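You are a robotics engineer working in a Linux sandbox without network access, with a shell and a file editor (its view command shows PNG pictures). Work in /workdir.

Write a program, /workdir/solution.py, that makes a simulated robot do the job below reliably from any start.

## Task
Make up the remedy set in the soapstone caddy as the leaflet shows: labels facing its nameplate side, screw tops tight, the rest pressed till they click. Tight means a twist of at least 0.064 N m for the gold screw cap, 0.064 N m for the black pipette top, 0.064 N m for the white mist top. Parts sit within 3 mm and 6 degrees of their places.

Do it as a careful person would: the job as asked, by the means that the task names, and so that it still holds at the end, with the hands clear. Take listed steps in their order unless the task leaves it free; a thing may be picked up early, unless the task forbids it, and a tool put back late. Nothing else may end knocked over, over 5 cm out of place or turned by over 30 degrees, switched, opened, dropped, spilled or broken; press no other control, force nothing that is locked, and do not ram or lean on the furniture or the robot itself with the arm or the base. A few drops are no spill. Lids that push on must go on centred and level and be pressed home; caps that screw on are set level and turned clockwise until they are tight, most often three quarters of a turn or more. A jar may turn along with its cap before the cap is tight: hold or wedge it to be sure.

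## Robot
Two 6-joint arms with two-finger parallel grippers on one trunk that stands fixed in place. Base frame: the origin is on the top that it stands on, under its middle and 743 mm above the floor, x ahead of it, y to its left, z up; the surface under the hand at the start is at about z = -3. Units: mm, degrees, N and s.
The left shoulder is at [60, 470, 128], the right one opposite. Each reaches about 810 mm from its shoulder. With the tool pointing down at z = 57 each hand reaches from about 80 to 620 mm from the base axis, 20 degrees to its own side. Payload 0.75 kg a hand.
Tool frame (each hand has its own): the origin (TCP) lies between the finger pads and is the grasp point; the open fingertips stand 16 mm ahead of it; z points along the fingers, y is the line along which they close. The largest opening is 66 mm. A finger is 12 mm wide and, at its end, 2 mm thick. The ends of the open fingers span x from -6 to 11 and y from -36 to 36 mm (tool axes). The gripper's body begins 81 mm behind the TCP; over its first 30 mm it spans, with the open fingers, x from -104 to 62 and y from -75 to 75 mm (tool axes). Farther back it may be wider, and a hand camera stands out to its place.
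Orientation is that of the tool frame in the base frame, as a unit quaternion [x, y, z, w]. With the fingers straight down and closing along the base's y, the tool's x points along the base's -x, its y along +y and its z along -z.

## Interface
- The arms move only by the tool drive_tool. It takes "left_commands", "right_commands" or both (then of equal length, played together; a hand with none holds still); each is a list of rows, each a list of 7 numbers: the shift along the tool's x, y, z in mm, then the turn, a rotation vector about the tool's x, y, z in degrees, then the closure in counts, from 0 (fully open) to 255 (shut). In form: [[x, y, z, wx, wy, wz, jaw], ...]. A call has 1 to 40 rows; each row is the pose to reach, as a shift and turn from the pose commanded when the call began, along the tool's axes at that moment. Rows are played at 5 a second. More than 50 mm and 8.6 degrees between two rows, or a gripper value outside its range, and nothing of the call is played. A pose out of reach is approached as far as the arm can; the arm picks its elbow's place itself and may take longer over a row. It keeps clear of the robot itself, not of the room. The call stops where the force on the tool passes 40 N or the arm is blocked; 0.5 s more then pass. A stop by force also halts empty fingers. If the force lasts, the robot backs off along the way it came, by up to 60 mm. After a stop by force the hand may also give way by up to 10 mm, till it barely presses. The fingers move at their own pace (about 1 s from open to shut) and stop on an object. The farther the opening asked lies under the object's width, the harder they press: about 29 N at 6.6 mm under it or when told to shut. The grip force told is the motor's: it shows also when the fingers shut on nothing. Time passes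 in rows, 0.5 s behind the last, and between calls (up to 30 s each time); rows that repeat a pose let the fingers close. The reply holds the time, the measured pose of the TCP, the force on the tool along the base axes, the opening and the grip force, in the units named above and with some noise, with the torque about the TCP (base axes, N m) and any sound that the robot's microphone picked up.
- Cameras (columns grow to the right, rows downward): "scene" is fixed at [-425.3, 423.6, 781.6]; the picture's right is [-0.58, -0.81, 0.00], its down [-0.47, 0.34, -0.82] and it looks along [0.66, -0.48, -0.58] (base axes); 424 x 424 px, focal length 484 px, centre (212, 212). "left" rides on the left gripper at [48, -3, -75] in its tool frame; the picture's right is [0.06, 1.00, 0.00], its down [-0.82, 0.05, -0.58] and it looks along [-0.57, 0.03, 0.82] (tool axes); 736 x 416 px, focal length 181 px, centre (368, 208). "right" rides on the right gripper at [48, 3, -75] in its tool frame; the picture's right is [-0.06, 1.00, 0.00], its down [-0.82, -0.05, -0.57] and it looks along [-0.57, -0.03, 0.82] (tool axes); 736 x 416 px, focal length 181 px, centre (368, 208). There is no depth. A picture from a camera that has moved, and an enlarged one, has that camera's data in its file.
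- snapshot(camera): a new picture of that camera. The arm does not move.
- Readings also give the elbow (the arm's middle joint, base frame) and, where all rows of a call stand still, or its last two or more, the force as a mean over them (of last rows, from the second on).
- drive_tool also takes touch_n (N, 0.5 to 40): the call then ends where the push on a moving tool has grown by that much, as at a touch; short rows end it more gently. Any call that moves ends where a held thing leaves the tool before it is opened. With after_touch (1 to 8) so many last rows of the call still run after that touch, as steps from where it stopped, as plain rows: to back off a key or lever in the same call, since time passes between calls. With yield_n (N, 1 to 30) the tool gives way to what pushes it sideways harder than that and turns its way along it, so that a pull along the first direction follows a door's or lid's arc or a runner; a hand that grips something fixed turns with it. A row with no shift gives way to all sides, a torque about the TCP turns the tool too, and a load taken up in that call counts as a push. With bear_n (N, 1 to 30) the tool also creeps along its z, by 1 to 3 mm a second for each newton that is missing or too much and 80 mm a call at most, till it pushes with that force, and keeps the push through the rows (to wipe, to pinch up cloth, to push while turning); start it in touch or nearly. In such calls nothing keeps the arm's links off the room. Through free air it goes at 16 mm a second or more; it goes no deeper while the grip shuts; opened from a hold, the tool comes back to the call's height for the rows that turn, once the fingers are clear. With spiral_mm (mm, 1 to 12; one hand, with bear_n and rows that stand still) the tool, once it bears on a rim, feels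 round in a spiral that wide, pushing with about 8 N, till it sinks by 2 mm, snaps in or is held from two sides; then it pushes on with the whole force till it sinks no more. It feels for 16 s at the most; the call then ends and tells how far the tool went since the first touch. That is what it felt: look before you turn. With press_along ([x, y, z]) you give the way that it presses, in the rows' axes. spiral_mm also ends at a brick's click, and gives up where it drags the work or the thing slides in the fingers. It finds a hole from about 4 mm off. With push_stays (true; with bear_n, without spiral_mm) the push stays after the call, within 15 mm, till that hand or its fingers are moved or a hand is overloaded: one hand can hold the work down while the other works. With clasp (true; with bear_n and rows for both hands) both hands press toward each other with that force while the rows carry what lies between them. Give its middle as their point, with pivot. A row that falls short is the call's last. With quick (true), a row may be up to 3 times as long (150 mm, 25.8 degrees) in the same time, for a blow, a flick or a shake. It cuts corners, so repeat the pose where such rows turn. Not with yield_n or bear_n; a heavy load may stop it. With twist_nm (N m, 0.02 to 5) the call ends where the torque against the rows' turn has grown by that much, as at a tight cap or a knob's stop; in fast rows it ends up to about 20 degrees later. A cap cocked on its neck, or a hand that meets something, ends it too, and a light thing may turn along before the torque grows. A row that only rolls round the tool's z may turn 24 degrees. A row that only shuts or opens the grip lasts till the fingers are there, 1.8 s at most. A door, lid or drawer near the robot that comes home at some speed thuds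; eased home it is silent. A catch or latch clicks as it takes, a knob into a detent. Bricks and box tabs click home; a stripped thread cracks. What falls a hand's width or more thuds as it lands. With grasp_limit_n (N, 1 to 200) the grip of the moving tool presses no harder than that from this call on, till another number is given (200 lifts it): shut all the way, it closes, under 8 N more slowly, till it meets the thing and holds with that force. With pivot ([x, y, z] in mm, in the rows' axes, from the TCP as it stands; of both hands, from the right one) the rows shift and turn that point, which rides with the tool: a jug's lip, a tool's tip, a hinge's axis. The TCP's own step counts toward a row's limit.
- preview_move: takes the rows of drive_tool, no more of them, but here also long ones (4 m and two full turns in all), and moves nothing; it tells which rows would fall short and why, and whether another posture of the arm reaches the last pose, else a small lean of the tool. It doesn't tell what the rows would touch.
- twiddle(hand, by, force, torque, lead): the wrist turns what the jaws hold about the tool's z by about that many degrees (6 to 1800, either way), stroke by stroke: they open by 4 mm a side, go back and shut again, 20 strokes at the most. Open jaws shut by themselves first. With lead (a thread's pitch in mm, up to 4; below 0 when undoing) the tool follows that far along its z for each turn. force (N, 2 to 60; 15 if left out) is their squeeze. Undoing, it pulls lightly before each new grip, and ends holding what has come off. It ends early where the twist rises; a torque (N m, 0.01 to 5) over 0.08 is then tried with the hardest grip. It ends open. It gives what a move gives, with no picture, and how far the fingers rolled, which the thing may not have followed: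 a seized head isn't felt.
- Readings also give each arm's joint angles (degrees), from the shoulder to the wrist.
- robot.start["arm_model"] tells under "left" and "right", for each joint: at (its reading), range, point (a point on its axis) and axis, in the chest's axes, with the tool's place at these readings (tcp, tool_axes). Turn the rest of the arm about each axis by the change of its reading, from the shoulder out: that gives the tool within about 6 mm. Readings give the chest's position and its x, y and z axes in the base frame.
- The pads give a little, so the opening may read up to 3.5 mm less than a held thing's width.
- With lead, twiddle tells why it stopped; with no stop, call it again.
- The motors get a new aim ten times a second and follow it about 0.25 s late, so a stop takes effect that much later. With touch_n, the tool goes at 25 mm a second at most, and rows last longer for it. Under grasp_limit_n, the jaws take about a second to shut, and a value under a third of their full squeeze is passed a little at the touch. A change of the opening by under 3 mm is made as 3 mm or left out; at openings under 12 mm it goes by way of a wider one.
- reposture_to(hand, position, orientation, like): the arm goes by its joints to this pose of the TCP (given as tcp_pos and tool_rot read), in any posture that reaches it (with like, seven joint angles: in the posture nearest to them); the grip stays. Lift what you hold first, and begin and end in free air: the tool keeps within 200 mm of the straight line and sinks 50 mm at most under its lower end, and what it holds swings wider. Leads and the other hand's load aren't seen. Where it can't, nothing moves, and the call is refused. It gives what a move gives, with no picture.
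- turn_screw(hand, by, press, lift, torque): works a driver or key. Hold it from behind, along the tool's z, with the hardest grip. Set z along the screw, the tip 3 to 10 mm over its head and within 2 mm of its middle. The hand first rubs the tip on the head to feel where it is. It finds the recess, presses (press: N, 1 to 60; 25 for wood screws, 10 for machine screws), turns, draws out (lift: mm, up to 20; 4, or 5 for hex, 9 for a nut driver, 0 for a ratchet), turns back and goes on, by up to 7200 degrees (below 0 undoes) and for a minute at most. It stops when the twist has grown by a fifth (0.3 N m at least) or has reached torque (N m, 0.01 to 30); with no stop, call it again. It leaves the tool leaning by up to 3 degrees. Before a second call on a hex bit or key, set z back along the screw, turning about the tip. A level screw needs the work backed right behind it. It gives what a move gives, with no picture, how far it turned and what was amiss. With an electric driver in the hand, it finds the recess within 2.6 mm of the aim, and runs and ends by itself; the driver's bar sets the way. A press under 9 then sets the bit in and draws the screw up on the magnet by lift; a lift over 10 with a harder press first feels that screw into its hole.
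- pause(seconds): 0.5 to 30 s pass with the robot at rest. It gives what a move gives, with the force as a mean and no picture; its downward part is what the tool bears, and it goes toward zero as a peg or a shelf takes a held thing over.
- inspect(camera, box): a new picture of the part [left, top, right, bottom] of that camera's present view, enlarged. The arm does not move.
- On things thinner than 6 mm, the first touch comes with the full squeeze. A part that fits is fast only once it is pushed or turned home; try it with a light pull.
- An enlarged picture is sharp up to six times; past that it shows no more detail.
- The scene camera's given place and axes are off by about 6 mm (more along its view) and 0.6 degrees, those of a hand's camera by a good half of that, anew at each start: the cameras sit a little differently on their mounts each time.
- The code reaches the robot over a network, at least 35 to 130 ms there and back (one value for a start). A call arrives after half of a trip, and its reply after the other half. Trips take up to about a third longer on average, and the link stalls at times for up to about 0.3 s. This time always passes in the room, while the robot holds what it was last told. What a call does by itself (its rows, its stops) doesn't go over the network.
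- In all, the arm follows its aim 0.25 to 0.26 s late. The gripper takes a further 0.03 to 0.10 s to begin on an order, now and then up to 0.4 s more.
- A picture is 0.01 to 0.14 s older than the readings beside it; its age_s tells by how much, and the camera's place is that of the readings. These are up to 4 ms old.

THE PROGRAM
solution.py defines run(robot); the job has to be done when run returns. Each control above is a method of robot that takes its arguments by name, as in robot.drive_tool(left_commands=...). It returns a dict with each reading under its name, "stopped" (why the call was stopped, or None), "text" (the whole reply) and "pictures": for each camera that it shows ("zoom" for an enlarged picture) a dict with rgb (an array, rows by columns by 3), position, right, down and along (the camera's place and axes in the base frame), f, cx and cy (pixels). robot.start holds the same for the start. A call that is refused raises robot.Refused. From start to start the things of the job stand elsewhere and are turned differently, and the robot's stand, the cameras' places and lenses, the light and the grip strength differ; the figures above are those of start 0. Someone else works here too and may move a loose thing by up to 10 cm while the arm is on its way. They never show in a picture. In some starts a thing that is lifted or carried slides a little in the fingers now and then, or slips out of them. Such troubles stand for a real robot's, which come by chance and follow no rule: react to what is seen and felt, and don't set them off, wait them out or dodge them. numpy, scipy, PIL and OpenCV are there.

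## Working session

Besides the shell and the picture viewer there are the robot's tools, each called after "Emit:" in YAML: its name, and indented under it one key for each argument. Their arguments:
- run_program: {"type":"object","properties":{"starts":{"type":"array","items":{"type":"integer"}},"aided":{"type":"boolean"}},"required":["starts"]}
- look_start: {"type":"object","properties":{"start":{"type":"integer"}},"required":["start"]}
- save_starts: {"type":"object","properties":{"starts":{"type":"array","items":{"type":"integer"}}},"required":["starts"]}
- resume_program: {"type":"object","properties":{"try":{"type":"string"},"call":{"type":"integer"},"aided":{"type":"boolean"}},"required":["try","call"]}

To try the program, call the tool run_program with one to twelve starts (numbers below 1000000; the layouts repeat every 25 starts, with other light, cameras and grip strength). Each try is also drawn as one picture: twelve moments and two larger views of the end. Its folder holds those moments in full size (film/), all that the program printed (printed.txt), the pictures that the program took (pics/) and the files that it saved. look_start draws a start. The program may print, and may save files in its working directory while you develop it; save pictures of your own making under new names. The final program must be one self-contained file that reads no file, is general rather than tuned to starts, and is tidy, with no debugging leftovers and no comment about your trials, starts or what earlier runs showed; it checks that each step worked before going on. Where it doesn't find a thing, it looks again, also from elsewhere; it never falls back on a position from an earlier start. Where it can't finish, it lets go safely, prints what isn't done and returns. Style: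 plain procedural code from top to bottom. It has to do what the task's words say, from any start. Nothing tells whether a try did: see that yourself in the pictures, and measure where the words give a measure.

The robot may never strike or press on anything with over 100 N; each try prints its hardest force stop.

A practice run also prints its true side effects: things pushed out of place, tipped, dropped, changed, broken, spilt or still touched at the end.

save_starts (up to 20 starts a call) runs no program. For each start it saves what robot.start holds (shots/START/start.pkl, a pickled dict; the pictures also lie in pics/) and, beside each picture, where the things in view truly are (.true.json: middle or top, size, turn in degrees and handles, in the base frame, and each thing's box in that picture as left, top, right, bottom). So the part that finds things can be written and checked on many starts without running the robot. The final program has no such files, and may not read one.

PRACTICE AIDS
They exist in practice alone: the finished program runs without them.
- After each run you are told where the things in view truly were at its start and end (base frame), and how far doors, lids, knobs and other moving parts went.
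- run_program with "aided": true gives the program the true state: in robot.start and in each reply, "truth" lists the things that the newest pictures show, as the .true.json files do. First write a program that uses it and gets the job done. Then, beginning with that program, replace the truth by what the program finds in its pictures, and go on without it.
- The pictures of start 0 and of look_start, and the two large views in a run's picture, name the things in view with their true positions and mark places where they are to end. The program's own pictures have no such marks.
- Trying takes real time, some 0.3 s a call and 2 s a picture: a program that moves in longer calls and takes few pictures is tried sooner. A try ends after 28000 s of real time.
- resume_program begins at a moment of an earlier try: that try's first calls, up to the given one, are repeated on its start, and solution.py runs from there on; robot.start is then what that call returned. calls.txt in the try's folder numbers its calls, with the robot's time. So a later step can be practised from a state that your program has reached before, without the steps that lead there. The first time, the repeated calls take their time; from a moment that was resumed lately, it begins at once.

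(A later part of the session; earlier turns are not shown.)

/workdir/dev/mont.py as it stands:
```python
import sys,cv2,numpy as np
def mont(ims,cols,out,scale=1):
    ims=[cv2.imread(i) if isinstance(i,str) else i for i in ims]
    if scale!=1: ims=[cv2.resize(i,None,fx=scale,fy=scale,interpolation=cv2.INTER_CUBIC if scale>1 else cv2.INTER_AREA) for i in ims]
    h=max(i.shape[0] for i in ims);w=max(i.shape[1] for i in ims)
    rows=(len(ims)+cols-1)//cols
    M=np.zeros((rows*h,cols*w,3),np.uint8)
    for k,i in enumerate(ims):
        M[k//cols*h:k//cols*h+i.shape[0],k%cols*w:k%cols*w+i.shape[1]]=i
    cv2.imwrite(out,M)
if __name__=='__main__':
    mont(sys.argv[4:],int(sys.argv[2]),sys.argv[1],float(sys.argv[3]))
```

Emit:
run_program:
  starts: [0,7,8,9,12,13,14,17,20,25,33,134]
  aided: true

```text
start 0: the program ran to its end; ended at 0 s after 4 calls; force stops 0; side effects: none; picture: runs/004_start0/film.png
truly, at the start (base frame, mm): soapstone caddy middle [305.0, -83.0, 14.0], turned -90.0 degrees; blue square bottle middle [352.0, 285.0, 38.0], turned -92.0 degrees; green square bottle middle [378.0, 3.0, 30.0], turned 69.0 degrees; red square bottle middle [117.0, -126.0, 30.0], turned -32.0 degrees; open balm tin middle [270.0, 218.0, 17.0], turned -92.0 degrees; gold screw cap middle [202.0, -173.0, 9.0], turned 33.0 degrees; black pipette top middle [291.0, -421.0, 17.0], turned -84.0 degrees; white mist top middle [345.0, -363.0, 56.0], turned -90.0 degrees; red dust cap middle [192.0, -111.0, 10.0], turned 55.0 degrees; orange tin lid middle [537.0, -417.0, 3.0], turned 119.0 degrees; yellow t-shirt middle [306.0, 462.0, 31.0], its own corners (two of the hem, then the upper outer ends) [[245.0, 460.0, -2.0], [303.0, 465.0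, -2.0], [339.0, 369.0, -2.0], [263.0, 533.0, -2.0]], the middle of its top edge [389.0, 448.0, -2.0], 19% lying open; cap holder middle [303.0, -363.0, 28.0], turned -90.0 degrees; purple cloth middle [533.0, 321.0, 15.0], its own corners [[562.0, 361.0, -1.0], [602.0, 238.0, -3.0], [521.0, 346.0, 37.0], [491.0, 421.0, -3.0]], 27% lying open; bottle board middle [310.0, 216.0, 1.0], turned -92.0 degrees; leaflet middle [559.0, -119.0, 129.0], turned -76.0 degrees
truly, at the end (base frame, mm): soapstone caddy middle [305.0, -83.0, 14.0], turned -90.0 degrees; blue square bottle middle [352.0, 285.0, 38.0], turned -92.0 degrees; green square bottle middle [378.0, 3.0, 30.0], turned 69.0 degrees; red square bottle middle [117.0, -126.0, 30.0], turned -32.0 degrees; open balm tin middle [270.0, 218.0, 17.0], turned -92.0 degrees; gold screw cap middle [202.0, -173.0, 9.0], turned 33.0 degrees; black pipette top middle [291.0, -421.0, 17.0], turned -84.0 degrees; white mist top middle [345.0, -363.0, 56.0], turned -90.0 degrees; red dust cap middle [192.0, -111.0, 10.0], turned 55.0 degrees; orange tin lid middle [537.0, -417.0, 3.0], turned 119.0 degrees; yellow t-shirt middle [306.0, 462.0, 31.0], its own corners (two of the hem, then the upper outer ends) [[245.0, 460.0, -2.0], [303.0, 465.0, -2.0], [339.0, 369.0, -2.0], [263.0, 533.0, -2.0]], the middle of its top edge [389.0, 448.0, -2.0], 19% lying open; cap holder middle [303.0, -363.0, 28.0], turned -90.0 degrees; purple cloth middle [533.0, 321.0, 15.0], its own corners [[562.0, 361.0, -1.0], [602.0, 238.0, -3.0], [521.0, 346.0, 37.0], [491.0, 421.0, -3.0]], 27% lying open; bottle board middle [310.0, 216.0, 1.0], turned -92.0 degrees; leaflet middle [559.0, -119.0, 129.0], turned -76.0 degrees

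start 7: the program ran to its end; ended at 0 s after 4 calls; force stops 0; side effects: none; picture: runs/004_start7/film.png
truly, at the start (base frame, mm): soapstone caddy middle [312.0, -54.0, 12.0], turned -89.0 degrees; blue square bottle middle [347.0, 283.0, 36.0], turned -84.0 degrees; green square bottle middle [393.0, 35.0, 28.0], turned 46.0 degrees; red square bottle middle [428.0, -80.0, 28.0], turned -72.0 degrees; open balm tin middle [274.0, 206.0, 15.0], turned -84.0 degrees; roller ball insert middle [395.0, -205.0, 2.0], turned -14.0 degrees; gold screw cap middle [372.0, -417.0, 15.0], turned 56.0 degrees; black pipette top middle [209.0, -461.0, 12.0], turned -76.0 degrees; white mist top middle [396.0, -363.0, 54.0], turned -87.0 degrees; red dust cap middle [369.0, -226.0, 7.0], turned 3.0 degrees; orange tin lid middle [89.0, -164.0, 1.0], turned -171.0 degrees; leaflet middle [578.0, -31.0, 127.0], turned -81.0 degrees; bottle board middle [314.0, 210.0, -1.0], turned -84.0 degrees; cap holder middle [354.0, -365.0, 26.0], turned -87.0 degrees; purple cloth middle [527.0, 346.0, 12.0], its own corners [[555.0, 387.0, -3.0], [601.0, 267.0, -5.0], [514.0, 370.0, 35.0], [480.0, 444.0, -5.0]], 27% lying open
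truly, at the end (base frame, mm): soapstone caddy middle [312.0, -54.0, 12.0], turned -89.0 degrees; blue square bottle middle [347.0, 283.0, 36.0], turned -84.0 degrees; green square bottle middle [393.0, 35.0, 28.0], turned 46.0 degrees; red square bottle middle [428.0, -80.0, 28.0], turned -72.0 degrees; open balm tin middle [274.0, 206.0, 15.0], turned -84.0 degrees; roller ball insert middle [395.0, -205.0, 2.0], turned -14.0 degrees; gold screw cap middle [372.0, -417.0, 15.0], turned 56.0 degrees; black pipette top middle [209.0, -461.0, 12.0], turned -76.0 degrees; white mist top middle [396.0, -363.0, 54.0], turned -87.0 degrees; red dust cap middle [369.0, -226.0, 7.0], turned 3.0 degrees; orange tin lid middle [89.0, -164.0, 1.0], turned -171.0 degrees; leaflet middle [578.0, -31.0, 127.0], turned -81.0 degrees; bottle board middle [314.0, 210.0, -1.0], turned -84.0 degrees; cap holder middle [354.0, -365.0, 26.0], turned -87.0 degrees; purple cloth middle [527.0, 346.0, 12.0], its own corners [[555.0, 387.0, -3.0], [601.0, 267.0, -5.0], [514.0, 370.0, 35.0], [480.0, 444.0, -5.0]], 27% lying open

start 8: the program ran to its end; ended at 1 s after 4 calls; force stops 0; side effects: none; picture: runs/004_start8/film.png
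truly, at the start (base frame, mm): soapstone caddy middle [362.0, -47.0, 8.0], turned -103.0 degrees; blue square bottle middle [341.0, 303.0, 32.0], turned -73.0 degrees; green square bottle middle [345.0, 148.0, 32.0], turned -14.0 degrees; red square bottle middle [433.0, 325.0, 6.0], turned 108.0 degrees; open balm tin middle [284.0, 213.0, 11.0], turned -73.0 degrees; roller ball insert middle [324.0, -416.0, 6.0], turned 117.0 degrees; gold screw cap middle [470.0, -194.0, 3.0], turned -115.0 degrees; black pipette top middle [209.0, -115.0, 7.0], turned 175.0 degrees; white mist top middle [420.0, -315.0, 50.0], turned -75.0 degrees; red dust cap middle [197.0, -276.0, 4.0], turned 137.0 degrees; orange tin lid middle [402.0, -431.0, 5.0], turned -25.0 degrees; bottle board middle [323.0, 224.0, -5.0], turned -73.0 degrees; leaflet middle [569.0, -29.0, 123.0], turned -84.0 degrees; cap holder middle [379.0, -326.0, 22.0], turned -75.0 degrees; purple cloth middle [515.0, 384.0, 8.0], its own corners [[541.0, 427.0, -7.0], [594.0, 310.0, -9.0], [492.0, 404.0, 34.0], [463.0, 479.0, -9.0]], 27% lying open
truly, at the end (base frame, mm): soapstone caddy middle [362.0, -47.0, 8.0], turned -103.0 degrees; blue square bottle middle [341.0, 303.0, 32.0], turned -73.0 degrees; green square bottle middle [345.0, 148.0, 32.0], turned -14.0 degrees; red square bottle middle [433.0, 325.0, 6.0], turned 108.0 degrees; open balm tin middle [284.0, 213.0, 11.0], turned -73.0 degrees; roller ball insert middle [324.0, -416.0, 6.0], turned 117.0 degrees; gold screw cap middle [470.0, -194.0, 3.0], turned -115.0 degrees; black pipette top middle [209.0, -115.0, 7.0], turned 175.0 degrees; white mist top middle [420.0, -315.0, 50.0], turned -75.0 degrees; red dust cap middle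 [197.0, -276.0, 4.0], turned 137.0 degrees; orange tin lid middle [402.0, -431.0, 5.0], turned -25.0 degrees; bottle board middle [323.0, 224.0, -5.0], turned -73.0 degrees; leaflet middle [569.0, -29.0, 123.0], turned -84.0 degrees; cap holder middle [379.0, -326.0, 22.0], turned -75.0 degrees; purple cloth middle [515.0, 384.0, 8.0], its own corners [[541.0, 427.0, -7.0], [594.0, 310.0, -9.0], [492.0, 404.0, 34.0], [463.0, 479.0, -9.0]], 27% lying open

start 9: the program ran to its end; ended at 0 s after 4 calls; force stops 0; side effects: none; picture: runs/004_start9/film.png
truly, at the start (base frame, mm): soapstone caddy middle [310.0, -79.0, 15.0], turned -110.0 degrees; blue square bottle middle [347.0, 294.0, 40.0], turned -83.0 degrees; green square bottle middle [316.0, 155.0, 40.0], turned 157.0 degrees; red square bottle middle [183.0, 268.0, 13.0], turned 114.0 degrees; open balm tin middle [277.0, 215.0, 18.0], turned -83.0 degrees; roller ball insert middle [306.0, -518.0, 6.0], turned -13.0 degrees; gold screw cap middle [358.0, -537.0, 11.0], turned -81.0 degrees; black pipette top middle [301.0, -295.0, 31.0], turned 102.0 degrees; white mist top middle [394.0, -341.0, 57.0], turned -89.0 degrees; red dust cap middle [232.0, -440.0, 11.0], turned 95.0 degrees; orange tin lid middle [314.0, -277.0, 12.0], turned -89.0 degrees; yellow t-shirt middle [294.0, 480.0, 33.0], its own corners (two of the hem, then the upper outer ends) [[233.0, 473.0, 0.0], [290.0, 482.0, 0.0], [333.0, 389.0, -1.0], [246.0, 547.0, -1.0]], the middle of its top edge [378.0, 470.0, 0.0], 19% lying open; cap holder middle [352.0, -342.0, 29.0], turned -89.0 degrees; purple cloth middle [529.0, 354.0, 16.0], its own corners [[556.0, 395.0, 1.0], [604.0, 275.0, -1.0],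 [516.0, 377.0, 39.0], [482.0, 451.0, -1.0]], 27% lying open; bottle board middle [317.0, 220.0, 2.0], turned -83.0 degrees; leaflet middle [601.0, -55.0, 131.0], turned -78.0 degrees
truly, at the end (base frame, mm): soapstone caddy middle [310.0, -79.0, 15.0], turned -110.0 degrees; blue square bottle middle [347.0, 294.0, 40.0], turned -83.0 degrees; green square bottle middle [316.0, 155.0, 40.0], turned 157.0 degrees; red square bottle middle [183.0, 268.0, 13.0], turned 114.0 degrees; open balm tin middle [277.0, 215.0, 18.0], turned -83.0 degrees; roller ball insert middle [306.0, -518.0, 6.0], turned -13.0 degrees; gold screw cap middle [358.0, -537.0, 11.0], turned -81.0 degrees; black pipette top middle [301.0, -295.0, 31.0], turned 102.0 degrees; white mist top middle [394.0, -341.0, 57.0], turned -89.0 degrees; red dust cap middle [232.0, -440.0, 11.0], turned 95.0 degrees; orange tin lid middle [314.0, -277.0, 12.0], turned -89.0 degrees; yellow t-shirt middle [294.0, 480.0, 33.0], its own corners (two of the hem, then the upper outer ends) [[233.0, 473.0, 0.0], [290.0, 482.0, 0.0], [333.0, 389.0, -1.0], [246.0, 547.0, -1.0]], the middle of its top edge [378.0, 470.0, 0.0], 19% lying open; cap holder middle [352.0, -342.0, 29.0], turned -89.0 degrees; purple cloth middle [529.0, 354.0, 16.0], its own corners [[556.0, 395.0, 1.0], [604.0, 275.0, -1.0], [516.0, 377.0, 39.0], [482.0, 451.0, -1.0]], 27% lying open; bottle board middle [317.0, 220.0, 2.0], turned -83.0 degrees; leaflet middle [601.0, -55.0, 131.0], turned -78.0 degrees

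start 12: the program ran to its end; ended at 0 s after 4 calls; force stops 0; side effects: none; picture: runs/004_start12/film.png
truly, at the start (base frame, mm): soapstone caddy middle [286.0, -95.0, 12.0], turned -106.0 degrees; blue square bottle middle [351.0, 263.0, 37.0], turned -91.0 degrees; green square bottle middle [424.0, 157.0, 29.0], turned 134.0 degrees; red square bottle middle [398.0, 53.0, 29.0], turned 163.0 degrees; open balm tin middle [269.0, 195.0, 15.0], turned -91.0 degrees; roller ball insert middle [190.0, -360.0, 3.0], turned 39.0 degrees; gold screw cap middle [292.0, -431.0, 15.0], turned 138.0 degrees; black pipette top middle [420.0, -442.0, 8.0], turned 142.0 degrees; white mist top middle [341.0, -357.0, 54.0], turned -91.0 degrees; red dust cap middle [328.0, -559.0, 8.0], turned -65.0 degrees; orange tin lid middle [401.0, -504.0, 1.0], turned -174.0 degrees; yellow t-shirt middle [314.0, 459.0, 30.0], its own corners (two of the hem, then the upper outer ends) [[253.0, 458.0, -3.0], [310.0, 462.0, -4.0], [345.0, 365.0, -4.0], [272.0, 531.0, -4.0]], the middle of its top edge [397.0, 443.0, -3.0], 19% lying open; cap holder middle [299.0, -356.0, 26.0], turned -91.0 degrees; purple cloth middle [538.0, 315.0, 13.0], its own corners [[568.0, 354.0, -3.0], [606.0, 230.0, -4.0], [527.0, 339.0, 35.0], [498.0, 415.0, -4.0]], 27% lying open; leaflet middle [563.0, -112.0, 128.0], turned -96.0 degrees; bottle board middle [309.0, 194.0, -1.0], turned -91.0 degrees
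truly, at the end (base frame, mm): soapstone caddy middle [286.0, -95.0, 12.0], turned -106.0 degrees; blue square bottle middle [351.0, 263.0, 37.0], turned -91.0 degrees; green square bottle middle [424.0, 157.0, 29.0], turned 134.0 degrees; red square bottle middle [398.0, 53.0, 29.0], turned 163.0 degrees; open balm tin middle [269.0, 195.0, 15.0], turned -91.0 degrees; roller ball insert middle [190.0, -360.0, 3.0], turned 39.0 degrees; gold screw cap middle [292.0, -431.0, 15.0], turned 138.0 degrees; black pipette top middle [420.0, -442.0, 8.0], turned 142.0 degrees; white mist top middle [341.0, -357.0, 54.0], turned -91.0 degrees; red dust cap middle [328.0, -559.0, 8.0], turned -65.0 degrees; orange tin lid middle [401.0, -504.0, 1.0], turned -174.0 degrees; yellow t-shirt middle [314.0, 459.0, 30.0], its own corners (two of the hem, then the upper outer ends) [[253.0, 458.0, -3.0], [310.0, 462.0, -4.0], [345.0, 365.0, -4.0], [272.0, 531.0, -4.0]], the middle of its top edge [397.0, 443.0, -3.0], 19% lying open; cap holder middle [299.0, -356.0, 26.0], turned -91.0 degrees; purple cloth middle [538.0, 315.0, 13.0], its own corners [[568.0, 354.0, -3.0], [606.0, 230.0, -4.0], [527.0, 339.0, 35.0], [498.0, 415.0, -4.0]], 27% lying open; leaflet middle [563.0, -112.0, 128.0], turned -96.0 degrees; bottle board middle [309.0, 194.0, -1.0], turned -91.0 degrees

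start 13: the program ran to its end; ended at 0 s after 4 calls; force stops 0; side effects: none; picture: runs/004_start13/film.png
truly, at the start (base frame, mm): soapstone caddy middle [345.0, -132.0, 15.0], turned -92.0 degrees; blue square bottle middle [403.0, 255.0, 40.0], turned -92.0 degrees; green square bottle middle [370.0, 36.0, 13.0], turned -151.0 degrees; red square bottle middle [432.0, 88.0, 40.0], turned 14.0 degrees; open balm tin middle [321.0, 188.0, 18.0], turned -92.0 degrees; roller ball insert middle [239.0, -542.0, 6.0], turned 49.0 degrees; gold screw cap middle [290.0, -539.0, 10.0], turned 109.0 degrees; black pipette top middle [247.0, -144.0, 11.0], turned 56.0 degrees; white mist top middle [360.0, -391.0, 57.0], turned -93.0 degrees; red dust cap middle [431.0, -442.0, 11.0], turned -48.0 degrees; orange tin lid middle [132.0, -190.0, 4.0], turned -127.0 degrees; yellow t-shirt middle [363.0, 436.0, 33.0], its own corners (two of the hem, then the upper outer ends) [[302.0, 437.0, 0.0], [359.0, 439.0, 0.0], [391.0, 341.0, -1.0], [323.0, 508.0, -1.0]], the middle of its top edge [445.0, 417.0, 0.0], 19% lying open; cap holder middle [318.0, -388.0, 29.0], turned -93.0 degrees; purple cloth middle [582.0, 284.0, 16.0], its own corners [[614.0, 321.0, 1.0], [647.0, 197.0, -1.0], [571.0, 308.0, 38.0], [546.0, 386.0, -1.0]], 27% lying open; bottle board middle [361.0, 187.0, 2.0], turned -92.0 degrees; leaflet middle [589.0, -146.0, 131.0], turned -104.0 degrees
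truly, at the end (base frame, mm): soapstone caddy middle [345.0, -132.0, 15.0], turned -92.0 degrees; blue square bottle middle [403.0, 255.0, 40.0], turned -92.0 degrees; green square bottle middle [370.0, 36.0, 13.0], turned -151.0 degrees; red square bottle middle [432.0, 88.0, 40.0], turned 14.0 degrees; open balm tin middle [321.0, 188.0, 18.0], turned -92.0 degrees; roller ball insert middle [239.0, -542.0, 6.0], turned 49.0 degrees; gold screw cap middle [290.0, -539.0, 10.0], turned 109.0 degrees; black pipette top middle [247.0, -144.0, 11.0], turned 56.0 degrees; white mist top middle [360.0, -391.0, 57.0], turned -93.0 degrees; red dust cap middle [431.0, -442.0, 11.0], turned -48.0 degrees; orange tin lid middle [132.0, -190.0, 4.0], turned -127.0 degrees; yellow t-shirt middle [363.0, 436.0, 33.0], its own corners (two of the hem, then the upper outer ends) [[302.0, 437.0, 0.0], [359.0, 439.0, 0.0], [391.0, 341.0, -1.0], [323.0, 508.0, -1.0]], the middle of its top edge [445.0, 417.0, 0.0], 19% lying open; cap holder middle [318.0, -388.0, 29.0], turned -93.0 degrees; purple cloth middle [582.0, 284.0, 16.0], its own corners [[614.0, 321.0, 1.0], [647.0, 197.0, -1.0], [571.0, 308.0, 38.0], [546.0, 386.0, -1.0]], 27% lying open; bottle board middle [361.0, 187.0, 2.0], turned -92.0 degrees; leaflet middle [589.0, -146.0, 131.0], turned -104.0 degrees

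start 14: the program ran to its end; ended at 0 s after 4 calls; force stops 0; side effects: none; picture: runs/004_start14/film.png
truly, at the start (base frame, mm): soapstone caddy middle [308.0, -105.0, 15.0], turned -93.0 degrees; blue square bottle middle [415.0, 232.0, 40.0], turned -90.0 degrees; green square bottle middle [430.0, -11.0, 32.0], turned -105.0 degrees; red square bottle middle [255.0, 269.0, 13.0], turned 167.0 degrees; open balm tin middle [335.0, 162.0, 18.0], turned -90.0 degrees; roller ball insert middle [215.0, -383.0, 6.0], turned -123.0 degrees; gold screw cap middle [457.0, -378.0, 11.0], turned -141.0 degrees; black pipette top middle [352.0, -446.0, 31.0], turned 163.0 degrees; white mist top middle [351.0, -380.0, 57.0], turned -97.0 degrees; red dust cap middle [118.0, -184.0, 11.0], turned 27.0 degrees; orange tin lid middle [377.0, -552.0, 4.0], turned 154.0 degrees; yellow t-shirt middle [404.0, 445.0, 33.0], its own corners (two of the hem, then the upper outer ends) [[344.0, 449.0, 0.0], [401.0, 448.0, 0.0], [427.0, 348.0, -1.0], [369.0, 520.0, -1.0]], the middle of its top edge [485.0, 421.0, 0.0], 19% lying open; cap holder middle [309.0, -375.0, 29.0], turned -97.0 degrees; purple cloth middle [614.0, 279.0, 16.0], its own corners [[648.0, 315.0, 1.0], [673.0, 189.0, -1.0], [605.0, 305.0, 39.0], [584.0, 383.0, -1.0]], 27% lying open; bottle board middle [375.0, 162.0, 2.0], turned -90.0 degrees; leaflet middle [562.0, -137.0, 131.0], turned -98.0 degrees
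truly, at the end (base frame, mm): soapstone caddy middle [308.0, -105.0, 15.0], turned -93.0 degrees; blue square bottle middle [415.0, 232.0, 40.0], turned -90.0 degrees; green square bottle middle [430.0, -11.0, 32.0], turned -105.0 degrees; red square bottle middle [255.0, 269.0, 13.0], turned 167.0 degrees; open balm tin middle [335.0, 162.0, 18.0], turned -90.0 degrees; roller ball insert middle [215.0, -383.0, 6.0], turned -123.0 degrees; gold screw cap middle [457.0, -378.0, 11.0], turned -141.0 degrees; black pipette top middle [352.0, -446.0, 31.0], turned 163.0 degrees; white mist top middle [351.0, -380.0, 57.0], turned -97.0 degrees; red dust cap middle [118.0, -184.0, 11.0], turned 27.0 degrees; orange tin lid middle [377.0, -552.0, 4.0], turned 154.0 degrees; yellow t-shirt middle [404.0, 445.0, 33.0], its own corners (two of the hem, then the upper outer ends) [[344.0, 449.0, 0.0], [401.0, 448.0, 0.0], [427.0, 348.0, -1.0], [369.0, 520.0, -1.0]], the middle of its top edge [485.0, 421.0, 0.0], 19% lying open; cap holder middle [309.0, -375.0, 29.0], turned -97.0 degrees; purple cloth middle [614.0, 279.0, 16.0], its own corners [[648.0, 315.0, 1.0], [673.0, 189.0, -1.0], [605.0, 305.0, 39.0], [584.0, 383.0, -1.0]], 27% lying open; bottle board middle [375.0, 162.0, 2.0], turned -90.0 degrees; leaflet middle [562.0, -137.0, 131.0], turned -98.0 degrees

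start 17: the program ran to its end; ended at 0 s after 4 calls; force stops 0; side effects: none; picture: runs/004_start17/film.png
truly, at the start (base frame, mm): soapstone caddy middle [326.0, -92.0, 9.0], turned -93.0 degrees; blue square bottle middle [373.0, 275.0, 33.0], turned -95.0 degrees; green square bottle middle [426.0, 64.0, 25.0], turned -113.0 degrees; red square bottle middle [487.0, 200.0, 25.0], turned -121.0 degrees; open balm tin middle [287.0, 213.0, 12.0], turned -95.0 degrees; roller ball insert middle [243.0, -178.0, 0.0], turned 24.0 degrees; gold screw cap middle [238.0, -507.0, 4.0], turned -126.0 degrees; black pipette top middle [188.0, -406.0, 9.0], turned 55.0 degrees; white mist top middle [338.0, -352.0, 51.0], turned -93.0 degrees; red dust cap middle [487.0, -335.0, 5.0], turned 172.0 degrees; orange tin lid middle [221.0, -247.0, 3.0], turned -76.0 degrees; yellow t-shirt middle [338.0, 474.0, 26.0], its own corners (two of the hem, then the upper outer ends) [[277.0, 475.0, -6.0], [335.0, 477.0, -7.0], [367.0, 379.0, -7.0], [299.0, 547.0, -7.0]], the middle of its top edge [421.0, 455.0, -7.0], 19% lying open; cap holder middle [297.0, -350.0, 23.0], turned -93.0 degrees; purple cloth middle [558.0, 323.0, 10.0], its own corners [[590.0, 360.0, -6.0], [623.0, 236.0, -7.0], [548.0, 347.0, 32.0], [522.0, 424.0, -8.0]], 27% lying open; bottle board middle [327.0, 209.0, -4.0], turned -95.0 degrees
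truly, at the end (base frame, mm): soapstone caddy middle [326.0, -92.0, 9.0], turned -93.0 degrees; blue square bottle middle [373.0, 275.0, 33.0], turned -95.0 degrees; green square bottle middle [426.0, 64.0, 25.0], turned -113.0 degrees; red square bottle middle [487.0, 200.0, 25.0], turned -121.0 degrees; open balm tin middle [287.0, 213.0, 12.0], turned -95.0 degrees; roller ball insert middle [243.0, -178.0, 0.0], turned 24.0 degrees; gold screw cap middle [238.0, -507.0, 4.0], turned -126.0 degrees; black pipette top middle [188.0, -406.0, 9.0], turned 55.0 degrees; white mist top middle [338.0, -352.0, 51.0], turned -93.0 degrees; red dust cap middle [487.0, -335.0, 5.0], turned 172.0 degrees; orange tin lid middle [221.0, -247.0, 3.0], turned -76.0 degrees; yellow t-shirt middle [338.0, 474.0, 26.0], its own corners (two of the hem, then the upper outer ends) [[277.0, 475.0, -6.0], [335.0, 477.0, -7.0], [367.0, 379.0, -7.0], [299.0, 547.0, -7.0]], the middle of its top edge [421.0, 455.0, -7.0], 19% lying open; cap holder middle [297.0, -350.0, 23.0], turned -93.0 degrees; purple cloth middle [558.0, 323.0, 10.0], its own corners [[590.0, 360.0, -6.0], [623.0, 236.0, -7.0], [548.0, 347.0, 32.0], [522.0, 424.0, -8.0]], 27% lying open; bottle board middle [327.0, 209.0, -4.0], turned -95.0 degrees

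start 20: the program ran to its end; ended at 0 s after 4 calls; force stops 0; side effects: none; picture: runs/004_start20/film.png
truly, at the start (base frame, mm): soapstone caddy middle [313.0, -150.0, 11.0], turned -94.0 degrees; blue square bottle middle [369.0, 214.0, 35.0], turned -92.0 degrees; green square bottle middle [416.0, -35.0, 27.0], turned 64.0 degrees; red square bottle middle [417.0, 283.0, 27.0], turned 105.0 degrees; open balm tin middle [287.0, 147.0, 14.0], turned -92.0 degrees; roller ball insert middle [207.0, -512.0, 1.0], turned -140.0 degrees; gold screw cap middle [395.0, -215.0, 6.0], turned -111.0 degrees; black pipette top middle [427.0, -469.0, 11.0], turned 139.0 degrees; white mist top middle [351.0, -415.0, 53.0], turned -92.0 degrees; red dust cap middle [108.0, -155.0, 7.0], turned 139.0 degrees; orange tin lid middle [84.0, -258.0, 0.0], turned 0.0 degrees; yellow t-shirt middle [334.0, 411.0, 28.0], its own corners (two of the hem, then the upper outer ends) [[273.0, 410.0, -5.0], [330.0, 414.0, -5.0], [365.0, 316.0, -5.0], [293.0, 482.0, -5.0]], the middle of its top edge [416.0, 394.0, -5.0], 19% lying open; cap holder middle [309.0, -414.0, 25.0], turned -92.0 degrees; purple cloth middle [556.0, 264.0, 12.0], its own corners [[587.0, 302.0, -4.0], [624.0, 179.0, -6.0], [546.0, 288.0, 34.0], [518.0, 365.0, -6.0]], 27% lying open; leaflet middle [567.0, -111.0, 126.0], turned -94.0 degrees; bottle board middle [327.0, 146.0, -2.0], turned -92.0 degrees
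truly, at the end (base frame, mm): soapstone caddy middle [313.0, -150.0, 11.0], turned -94.0 degrees; blue square bottle middle [369.0, 214.0, 35.0], turned -92.0 degrees; green square bottle middle [416.0, -35.0, 27.0], turned 64.0 degrees; red square bottle middle [417.0, 283.0, 27.0], turned 105.0 degrees; open balm tin middle [287.0, 147.0, 14.0], turned -92.0 degrees; roller ball insert middle [207.0, -512.0, 1.0], turned -140.0 degrees; gold screw cap middle [395.0, -215.0, 6.0], turned -111.0 degrees; black pipette top middle [427.0, -469.0, 11.0], turned 139.0 degrees; white mist top middle [351.0, -415.0, 53.0], turned -92.0 degrees; red dust cap middle [108.0, -155.0, 7.0], turned 139.0 degrees; orange tin lid middle [84.0, -258.0, 0.0], turned 0.0 degrees; yellow t-shirt middle [334.0, 411.0, 28.0], its own corners (two of the hem, then the upper outer ends) [[273.0, 410.0, -5.0], [330.0, 414.0, -5.0], [365.0, 316.0, -5.0], [293.0, 482.0, -5.0]], the middle of its top edge [416.0, 394.0, -5.0], 19% lying open; cap holder middle [309.0, -414.0, 25.0], turned -92.0 degrees; purple cloth middle [556.0, 264.0, 12.0], its own corners [[587.0, 302.0, -4.0], [624.0, 179.0, -6.0], [546.0, 288.0, 34.0], [518.0, 365.0, -6.0]], 27% lying open; leaflet middle [567.0, -111.0, 126.0], turned -94.0 degrees; bottle board middle [327.0, 146.0, -2.0], turned -92.0 degrees

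start 25: the program ran to its end; ended at 0 s after 4 calls; force stops 0; side effects: none; picture: runs/004_start25/film.png
truly, at the start (base frame, mm): soapstone caddy middle [305.0, -83.0, 14.0], turned -90.0 degrees; blue square bottle middle [352.0, 285.0, 38.0], turned -92.0 degrees; green square bottle middle [378.0, 3.0, 30.0], turned 69.0 degrees; red square bottle middle [117.0, -126.0, 30.0], turned -32.0 degrees; open balm tin middle [270.0, 218.0, 17.0], turned -92.0 degrees; roller ball insert middle [206.0, -470.0, 4.0], turned -138.0 degrees; gold screw cap middle [202.0, -173.0, 9.0], turned 33.0 degrees; black pipette top middle [291.0, -421.0, 17.0], turned -84.0 degrees; white mist top middle [345.0, -363.0, 56.0], turned -90.0 degrees; red dust cap middle [192.0, -111.0, 10.0], turned 55.0 degrees; orange tin lid middle [537.0, -417.0, 3.0], turned 119.0 degrees; leaflet middle [559.0, -118.0, 129.0], turned -76.0 degrees; bottle board middle [310.0, 217.0, 1.0], turned -92.0 degrees; cap holder middle [303.0, -363.0, 28.0], turned -90.0 degrees; purple cloth middle [532.0, 322.0, 15.0], its own corners [[562.0, 361.0, -1.0], [602.0, 238.0, -3.0], [521.0, 346.0, 37.0], [491.0, 421.0, -3.0]], 27% lying open
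truly, at the end (base frame, mm): soapstone caddy middle [305.0, -83.0, 14.0], turned -90.0 degrees; blue square bottle middle [352.0, 285.0, 38.0], turned -92.0 degrees; green square bottle middle [378.0, 3.0, 30.0], turned 69.0 degrees; red square bottle middle [117.0, -126.0, 30.0], turned -32.0 degrees; open balm tin middle [270.0, 218.0, 17.0], turned -92.0 degrees; roller ball insert middle [206.0, -470.0, 4.0], turned -138.0 degrees; gold screw cap middle [202.0, -173.0, 9.0], turned 33.0 degrees; black pipette top middle [291.0, -421.0, 17.0], turned -84.0 degrees; white mist top middle [345.0, -363.0, 56.0], turned -90.0 degrees; red dust cap middle [192.0, -111.0, 10.0], turned 55.0 degrees; orange tin lid middle [537.0, -417.0, 3.0], turned 119.0 degrees; leaflet middle [559.0, -118.0, 129.0], turned -76.0 degrees; bottle board middle [310.0, 217.0, 1.0], turned -92.0 degrees; cap holder middle [303.0, -363.0, 28.0], turned -90.0 degrees; purple cloth middle [532.0, 322.0, 15.0], its own corners [[562.0, 361.0, -1.0], [602.0, 238.0, -3.0], [521.0, 346.0, 37.0], [491.0, 421.0, -3.0]], 27% lying open

start 33: the program ran to its end; ended at 0 s after 4 calls; force stops 0; side effects: none; picture: runs/004_start33/film.png
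truly, at the start (base frame, mm): soapstone caddy middle [362.0, -47.0, 8.0], turned -103.0 degrees; blue square bottle middle [341.0, 303.0, 32.0], turned -73.0 degrees; green square bottle middle [345.0, 148.0, 32.0], turned -14.0 degrees; red square bottle middle [433.0, 325.0, 6.0], turned 108.0 degrees; open balm tin middle [284.0, 213.0, 11.0], turned -73.0 degrees; roller ball insert middle [324.0, -416.0, 6.0], turned 117.0 degrees; gold screw cap middle [470.0, -194.0, 3.0], turned -115.0 degrees; black pipette top middle [209.0, -115.0, 7.0], turned 175.0 degrees; white mist top middle [420.0, -315.0, 50.0], turned -75.0 degrees; red dust cap middle [197.0, -276.0, 4.0], turned 137.0 degrees; orange tin lid middle [402.0, -431.0, 5.0], turned -25.0 degrees; leaflet middle [569.0, -29.0, 123.0], turned -84.0 degrees; cap holder middle [379.0, -326.0, 22.0], turned -75.0 degrees; bottle board middle [323.0, 224.0, -5.0], turned -73.0 degrees; purple cloth middle [515.0, 384.0, 8.0], its own corners [[541.0, 427.0, -7.0], [595.0, 310.0, -9.0], [492.0, 404.0, 34.0], [463.0, 479.0, -9.0]], 27% lying open
truly, at the end (base frame, mm): soapstone caddy middle [362.0, -47.0, 8.0], turned -103.0 degrees; blue square bottle middle [341.0, 303.0, 32.0], turned -73.0 degrees; green square bottle middle [345.0, 148.0, 32.0], turned -14.0 degrees; red square bottle middle [433.0, 325.0, 6.0], turned 108.0 degrees; open balm tin middle [284.0, 213.0, 11.0], turned -73.0 degrees; roller ball insert middle [324.0, -416.0, 6.0], turned 117.0 degrees; gold screw cap middle [470.0, -194.0, 3.0], turned -115.0 degrees; black pipette top middle [209.0, -115.0, 7.0], turned 175.0 degrees; white mist top middle [420.0, -315.0, 50.0], turned -75.0 degrees; red dust cap middle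 [197.0, -276.0, 4.0], turned 137.0 degrees; orange tin lid middle [402.0, -431.0, 5.0], turned -25.0 degrees; leaflet middle [569.0, -29.0, 123.0], turned -84.0 degrees; cap holder middle [379.0, -326.0, 22.0], turned -75.0 degrees; bottle board middle [323.0, 224.0, -5.0], turned -73.0 degrees; purple cloth middle [515.0, 384.0, 8.0], its own corners [[541.0, 427.0, -7.0], [595.0, 310.0, -9.0], [492.0, 404.0, 34.0], [463.0, 479.0, -9.0]], 27% lying open

start 134: the program ran to its end; ended at 0 s after 4 calls; force stops 0; side effects: none; picture: runs/004_start134/film.png
truly, at the start (base frame, mm): soapstone caddy middle [310.0, -79.0, 15.0], turned -110.0 degrees; blue square bottle middle [347.0, 294.0, 40.0], turned -83.0 degrees; green square bottle middle [316.0, 155.0, 40.0], turned 157.0 degrees; red square bottle middle [183.0, 268.0, 13.0], turned 114.0 degrees; open balm tin middle [277.0, 215.0, 18.0], turned -83.0 degrees; roller ball insert middle [306.0, -518.0, 6.0], turned -13.0 degrees; gold screw cap middle [358.0, -537.0, 11.0], turned -81.0 degrees; black pipette top middle [301.0, -295.0, 31.0], turned 102.0 degrees; white mist top middle [394.0, -341.0, 57.0], turned -89.0 degrees; red dust cap middle [232.0, -440.0, 11.0], turned 95.0 degrees; orange tin lid middle [314.0, -277.0, 12.0], turned -89.0 degrees; yellow t-shirt middle [294.0, 480.0, 33.0], its own corners (two of the hem, then the upper outer ends) [[233.0, 473.0, 0.0], [290.0, 482.0, 0.0], [333.0, 389.0, -1.0], [246.0, 547.0, -1.0]], the middle of its top edge [378.0, 470.0, 0.0], 19% lying open; purple cloth middle [529.0, 354.0, 16.0], its own corners [[556.0, 395.0, 1.0], [604.0, 275.0, -1.0], [516.0, 377.0, 39.0], [482.0, 451.0, -1.0]], 27% lying open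; bottle board middle [317.0, 220.0, 2.0], turned -83.0 degrees; cap holder middle [352.0, -342.0, 29.0], turned -89.0 degrees
truly, at the end (base frame, mm): soapstone caddy middle [310.0, -79.0, 15.0], turned -110.0 degrees; blue square bottle middle [347.0, 294.0, 40.0], turned -83.0 degrees; green square bottle middle [316.0, 155.0, 40.0], turned 157.0 degrees; red square bottle middle [183.0, 268.0, 13.0], turned 114.0 degrees; open balm tin middle [277.0, 215.0, 18.0], turned -83.0 degrees; roller ball insert middle [306.0, -518.0, 6.0], turned -13.0 degrees; gold screw cap middle [358.0, -537.0, 11.0], turned -81.0 degrees; black pipette top middle [301.0, -295.0, 31.0], turned 102.0 degrees; white mist top middle [394.0, -341.0, 57.0], turned -89.0 degrees; red dust cap middle [232.0, -440.0, 11.0], turned 95.0 degrees; orange tin lid middle [314.0, -277.0, 12.0], turned -89.0 degrees; yellow t-shirt middle [294.0, 480.0, 33.0], its own corners (two of the hem, then the upper outer ends) [[233.0, 473.0, 0.0], [290.0, 482.0, 0.0], [333.0, 389.0, -1.0], [246.0, 547.0, -1.0]], the middle of its top edge [378.0, 470.0, 0.0], 19% lying open; purple cloth middle [529.0, 354.0, 16.0], its own corners [[556.0, 395.0, 1.0], [604.0, 275.0, -1.0], [516.0, 377.0, 39.0], [482.0, 451.0, -1.0]], 27% lying open; bottle board middle [317.0, 220.0, 2.0], turned -83.0 degrees; cap holder middle [352.0, -342.0, 29.0], turned -89.0 degrees
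```

```bash
cd /workdir; python3 dev/mont.py v/a.png 4 1 $(for i in 0 7 8 9 12 13 14 17 20 25 33 134; do echo runs/004_start$i/pics/001_zoom.png; done);  python3 dev/mont.py v/b.png 4 1 $(for i in 7 9 14 17 20 25; do echo runs/004_start$i/pics/002_zoom.png runs/004_start$i/pics/003_zoom.png; done)
```

```text
(no output)
```

View /workdir/v/a.png

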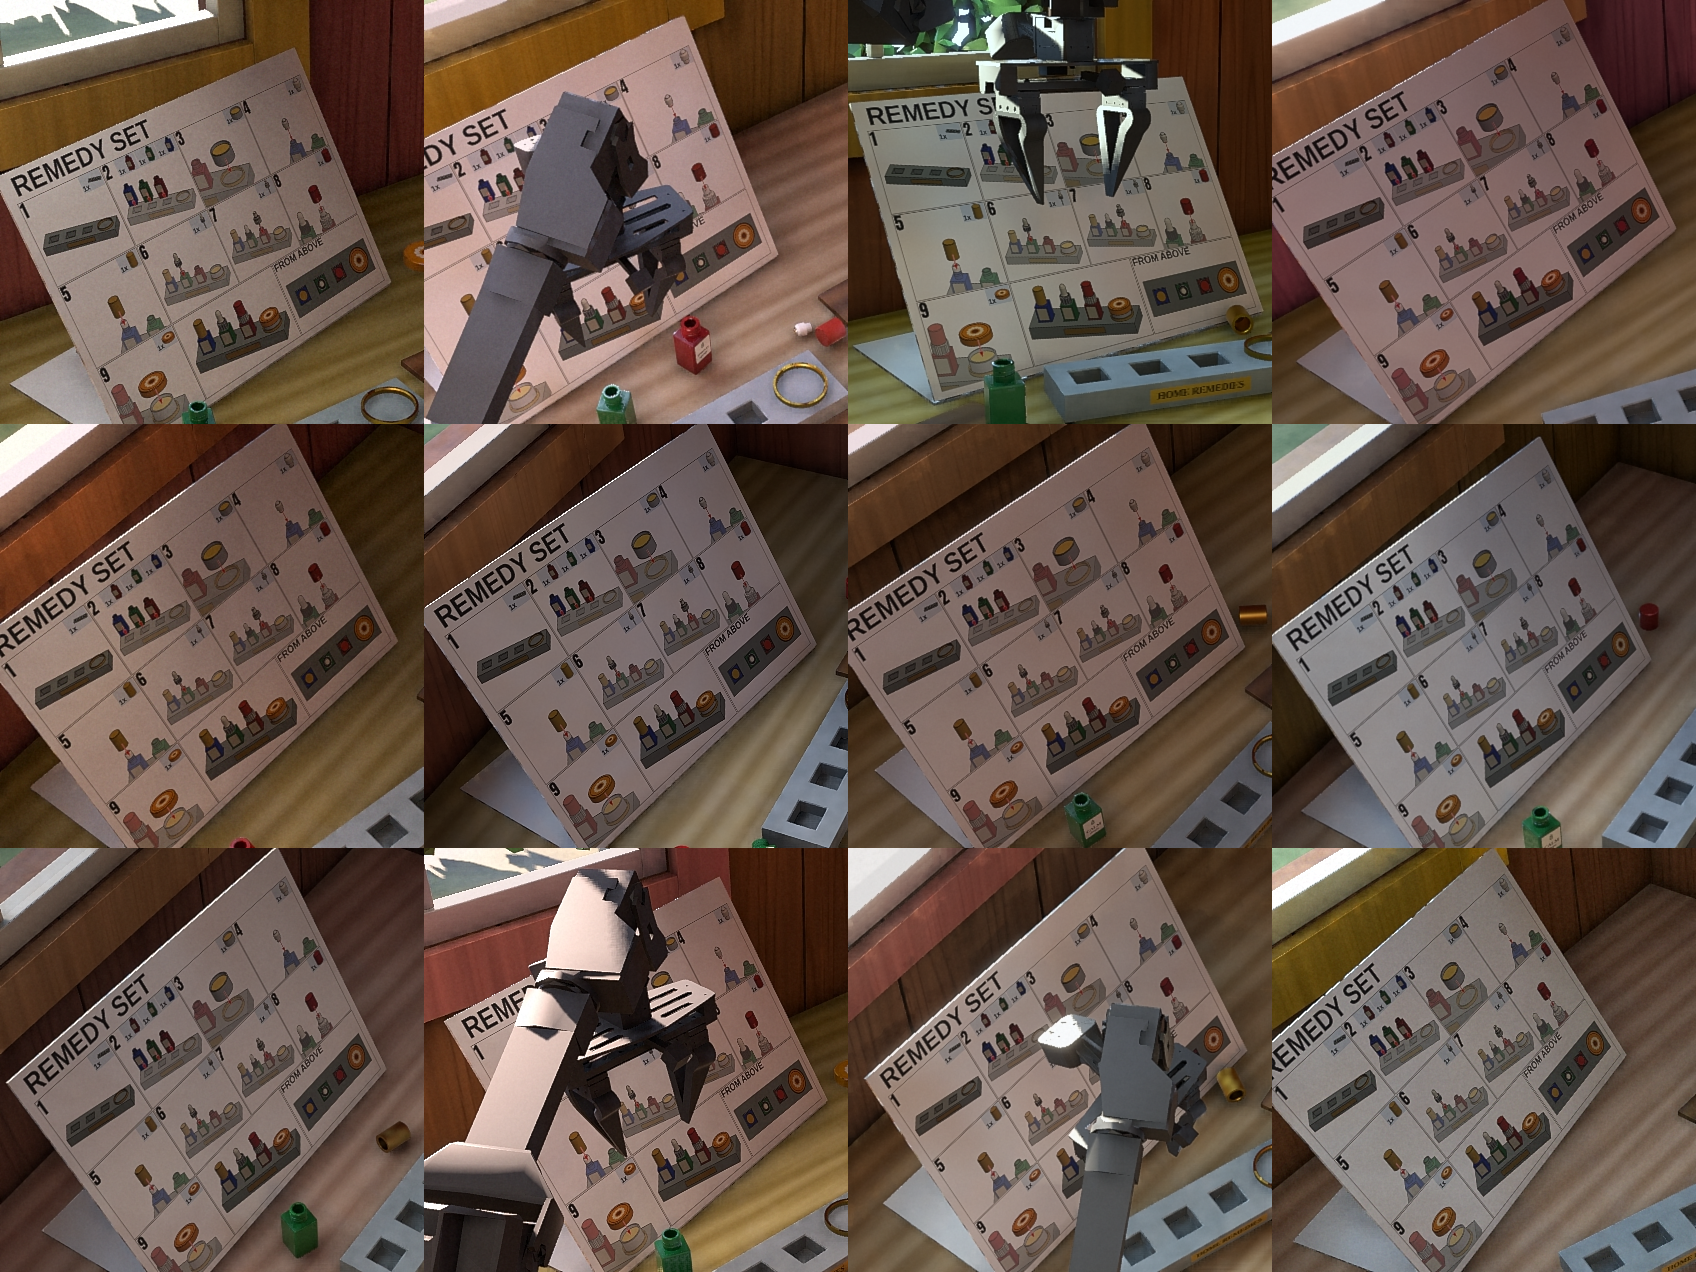

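View /workdir/v/b.png

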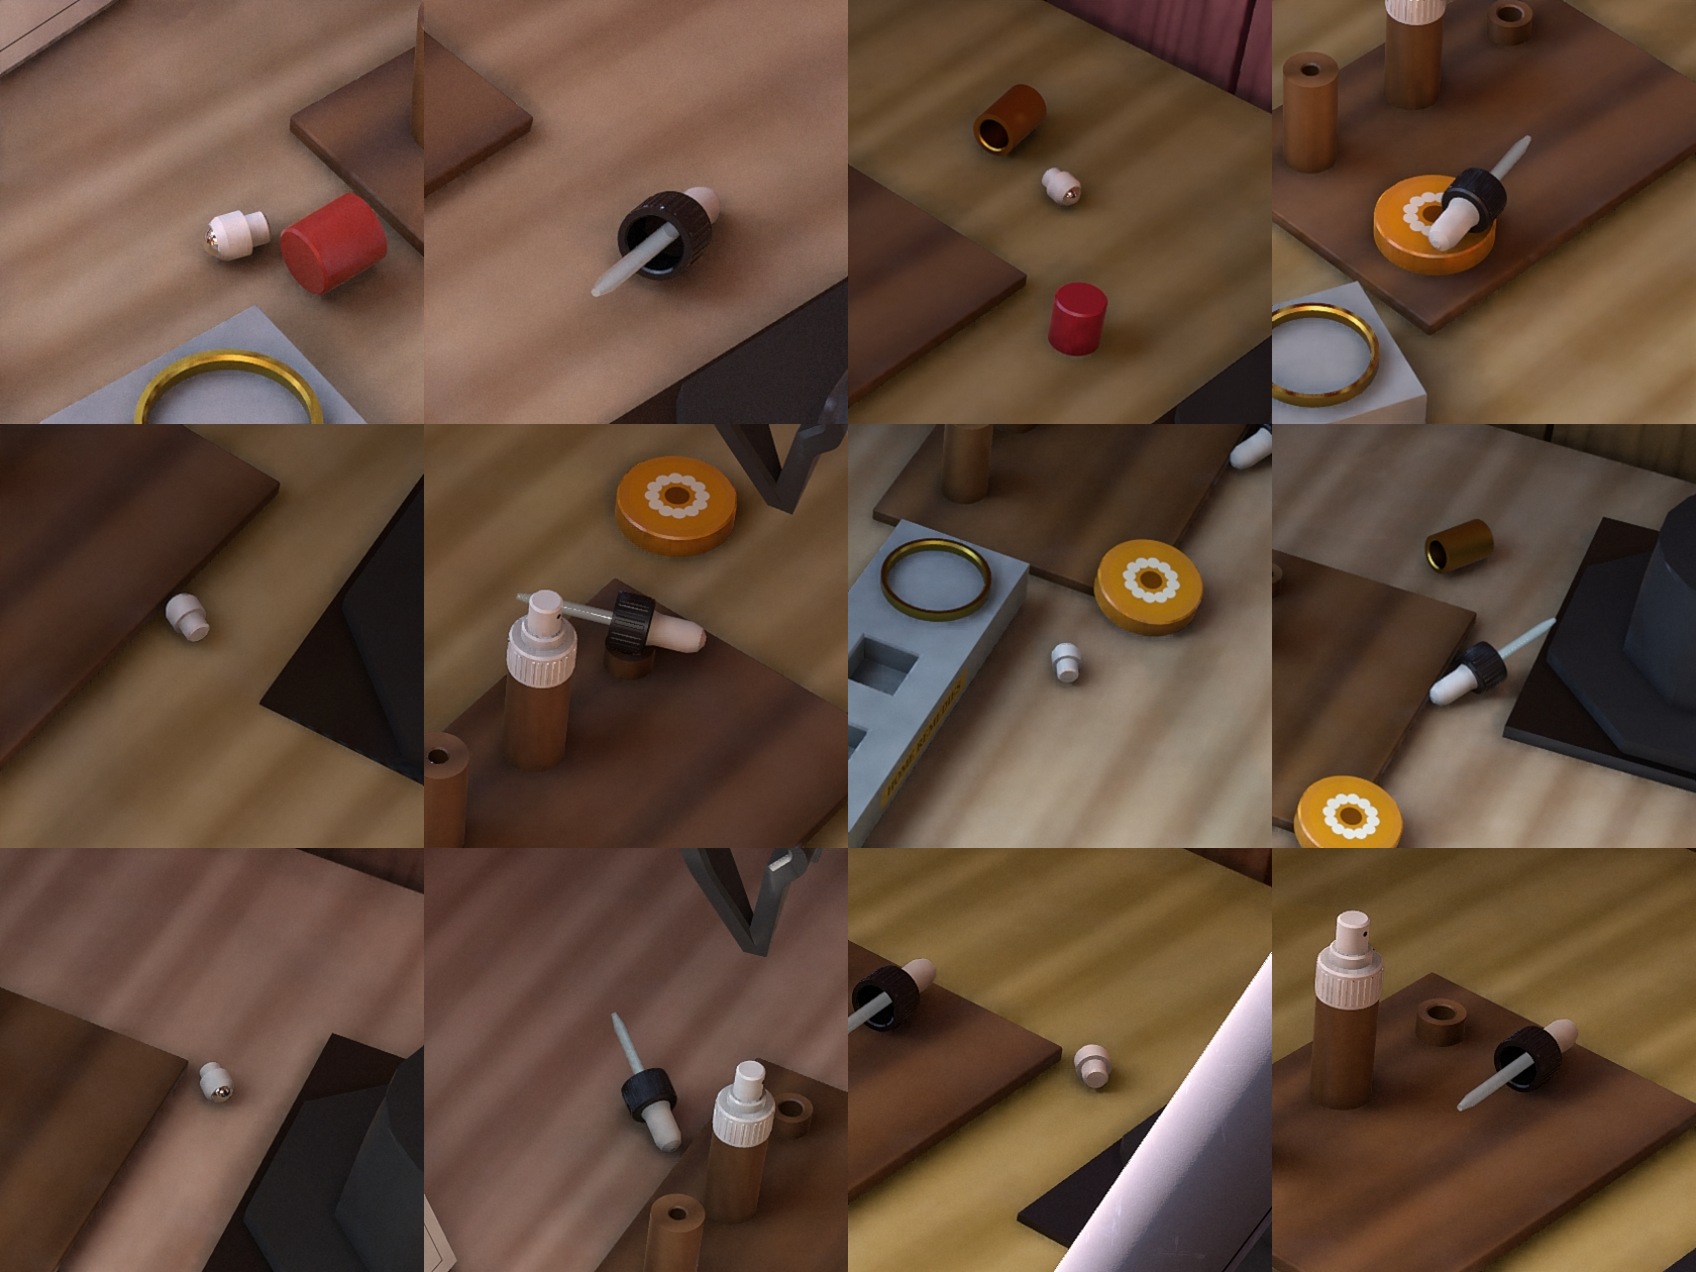

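```bash
cd /workdir; cat > solution.py <<'E'
import numpy as np, cv2, time, os, pickle
from scipy.spatial.transform import Rotation as Ro
def run(robot):
    print(os.getcwd(), os.cpu_count())
    t=time.time()
    r=robot.drive_tool(right_commands=[[0,30*i,0,0,0,0,0] for i in range(1,6)]); print(time.time()-t,r['text'],r.keys(),r['pictures'].keys())
    t=time.time()
    r=robot.reposture_to(hand='right',position=[300,-150,150],orientation=[0,1,0,0]); print(time.time()-t,r['text'])
    t=time.time()
    r=robot.snapshot(camera='right'); print(time.time()-t,r['text'],r.keys())
    t=time.time()
    r=robot.inspect(camera='right',box=[268,50,468,250]); print(time.time()-t,r['text'],{k:(v if k!='rgb' else v.shape) for k,v in r['pictures']['zoom'].items()})
    r=robot.inspect(camera='right',box=[184,20,552,228]); print(time.time()-t,r['text'],{k:(v if k!='rgb' else v.shape) for k,v in r['pictures']['zoom'].items()})
    r=robot.preview_move(right_commands=[[0,100*i,0,0,0,0,0] for i in range(1,6)]); print(r)
    for k in range(8):
        t=time.time()
        r=robot.drive_tool(right_commands=[[1,0,0,0,0,0,255]]); print(time.time()-t,r['time_s'],r['right_tcp_pos'],r['right_tool_rot'],r['right_contact_force'],r['right_width'])
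    for k in range(8):
        r=robot.drive_tool(right_commands=[[0,0,-1,0,0,0,255]]); print(r['right_tcp_pos'],r['right_tool_rot'],r['right_contact_force'])
    r=robot.inspect(camera='right',box=[268,50,468,250])
    for k in range(8):
        r=robot.drive_tool(right_commands=[[0,-1,0,0,0,0,255-30*k]]); print(r['right_tcp_pos'],r['right_tool_rot'],r['right_contact_force'],r['right_width'])
    r=robot.pause(seconds=2); print(r['text'])
E
```

```text
(no output)
```

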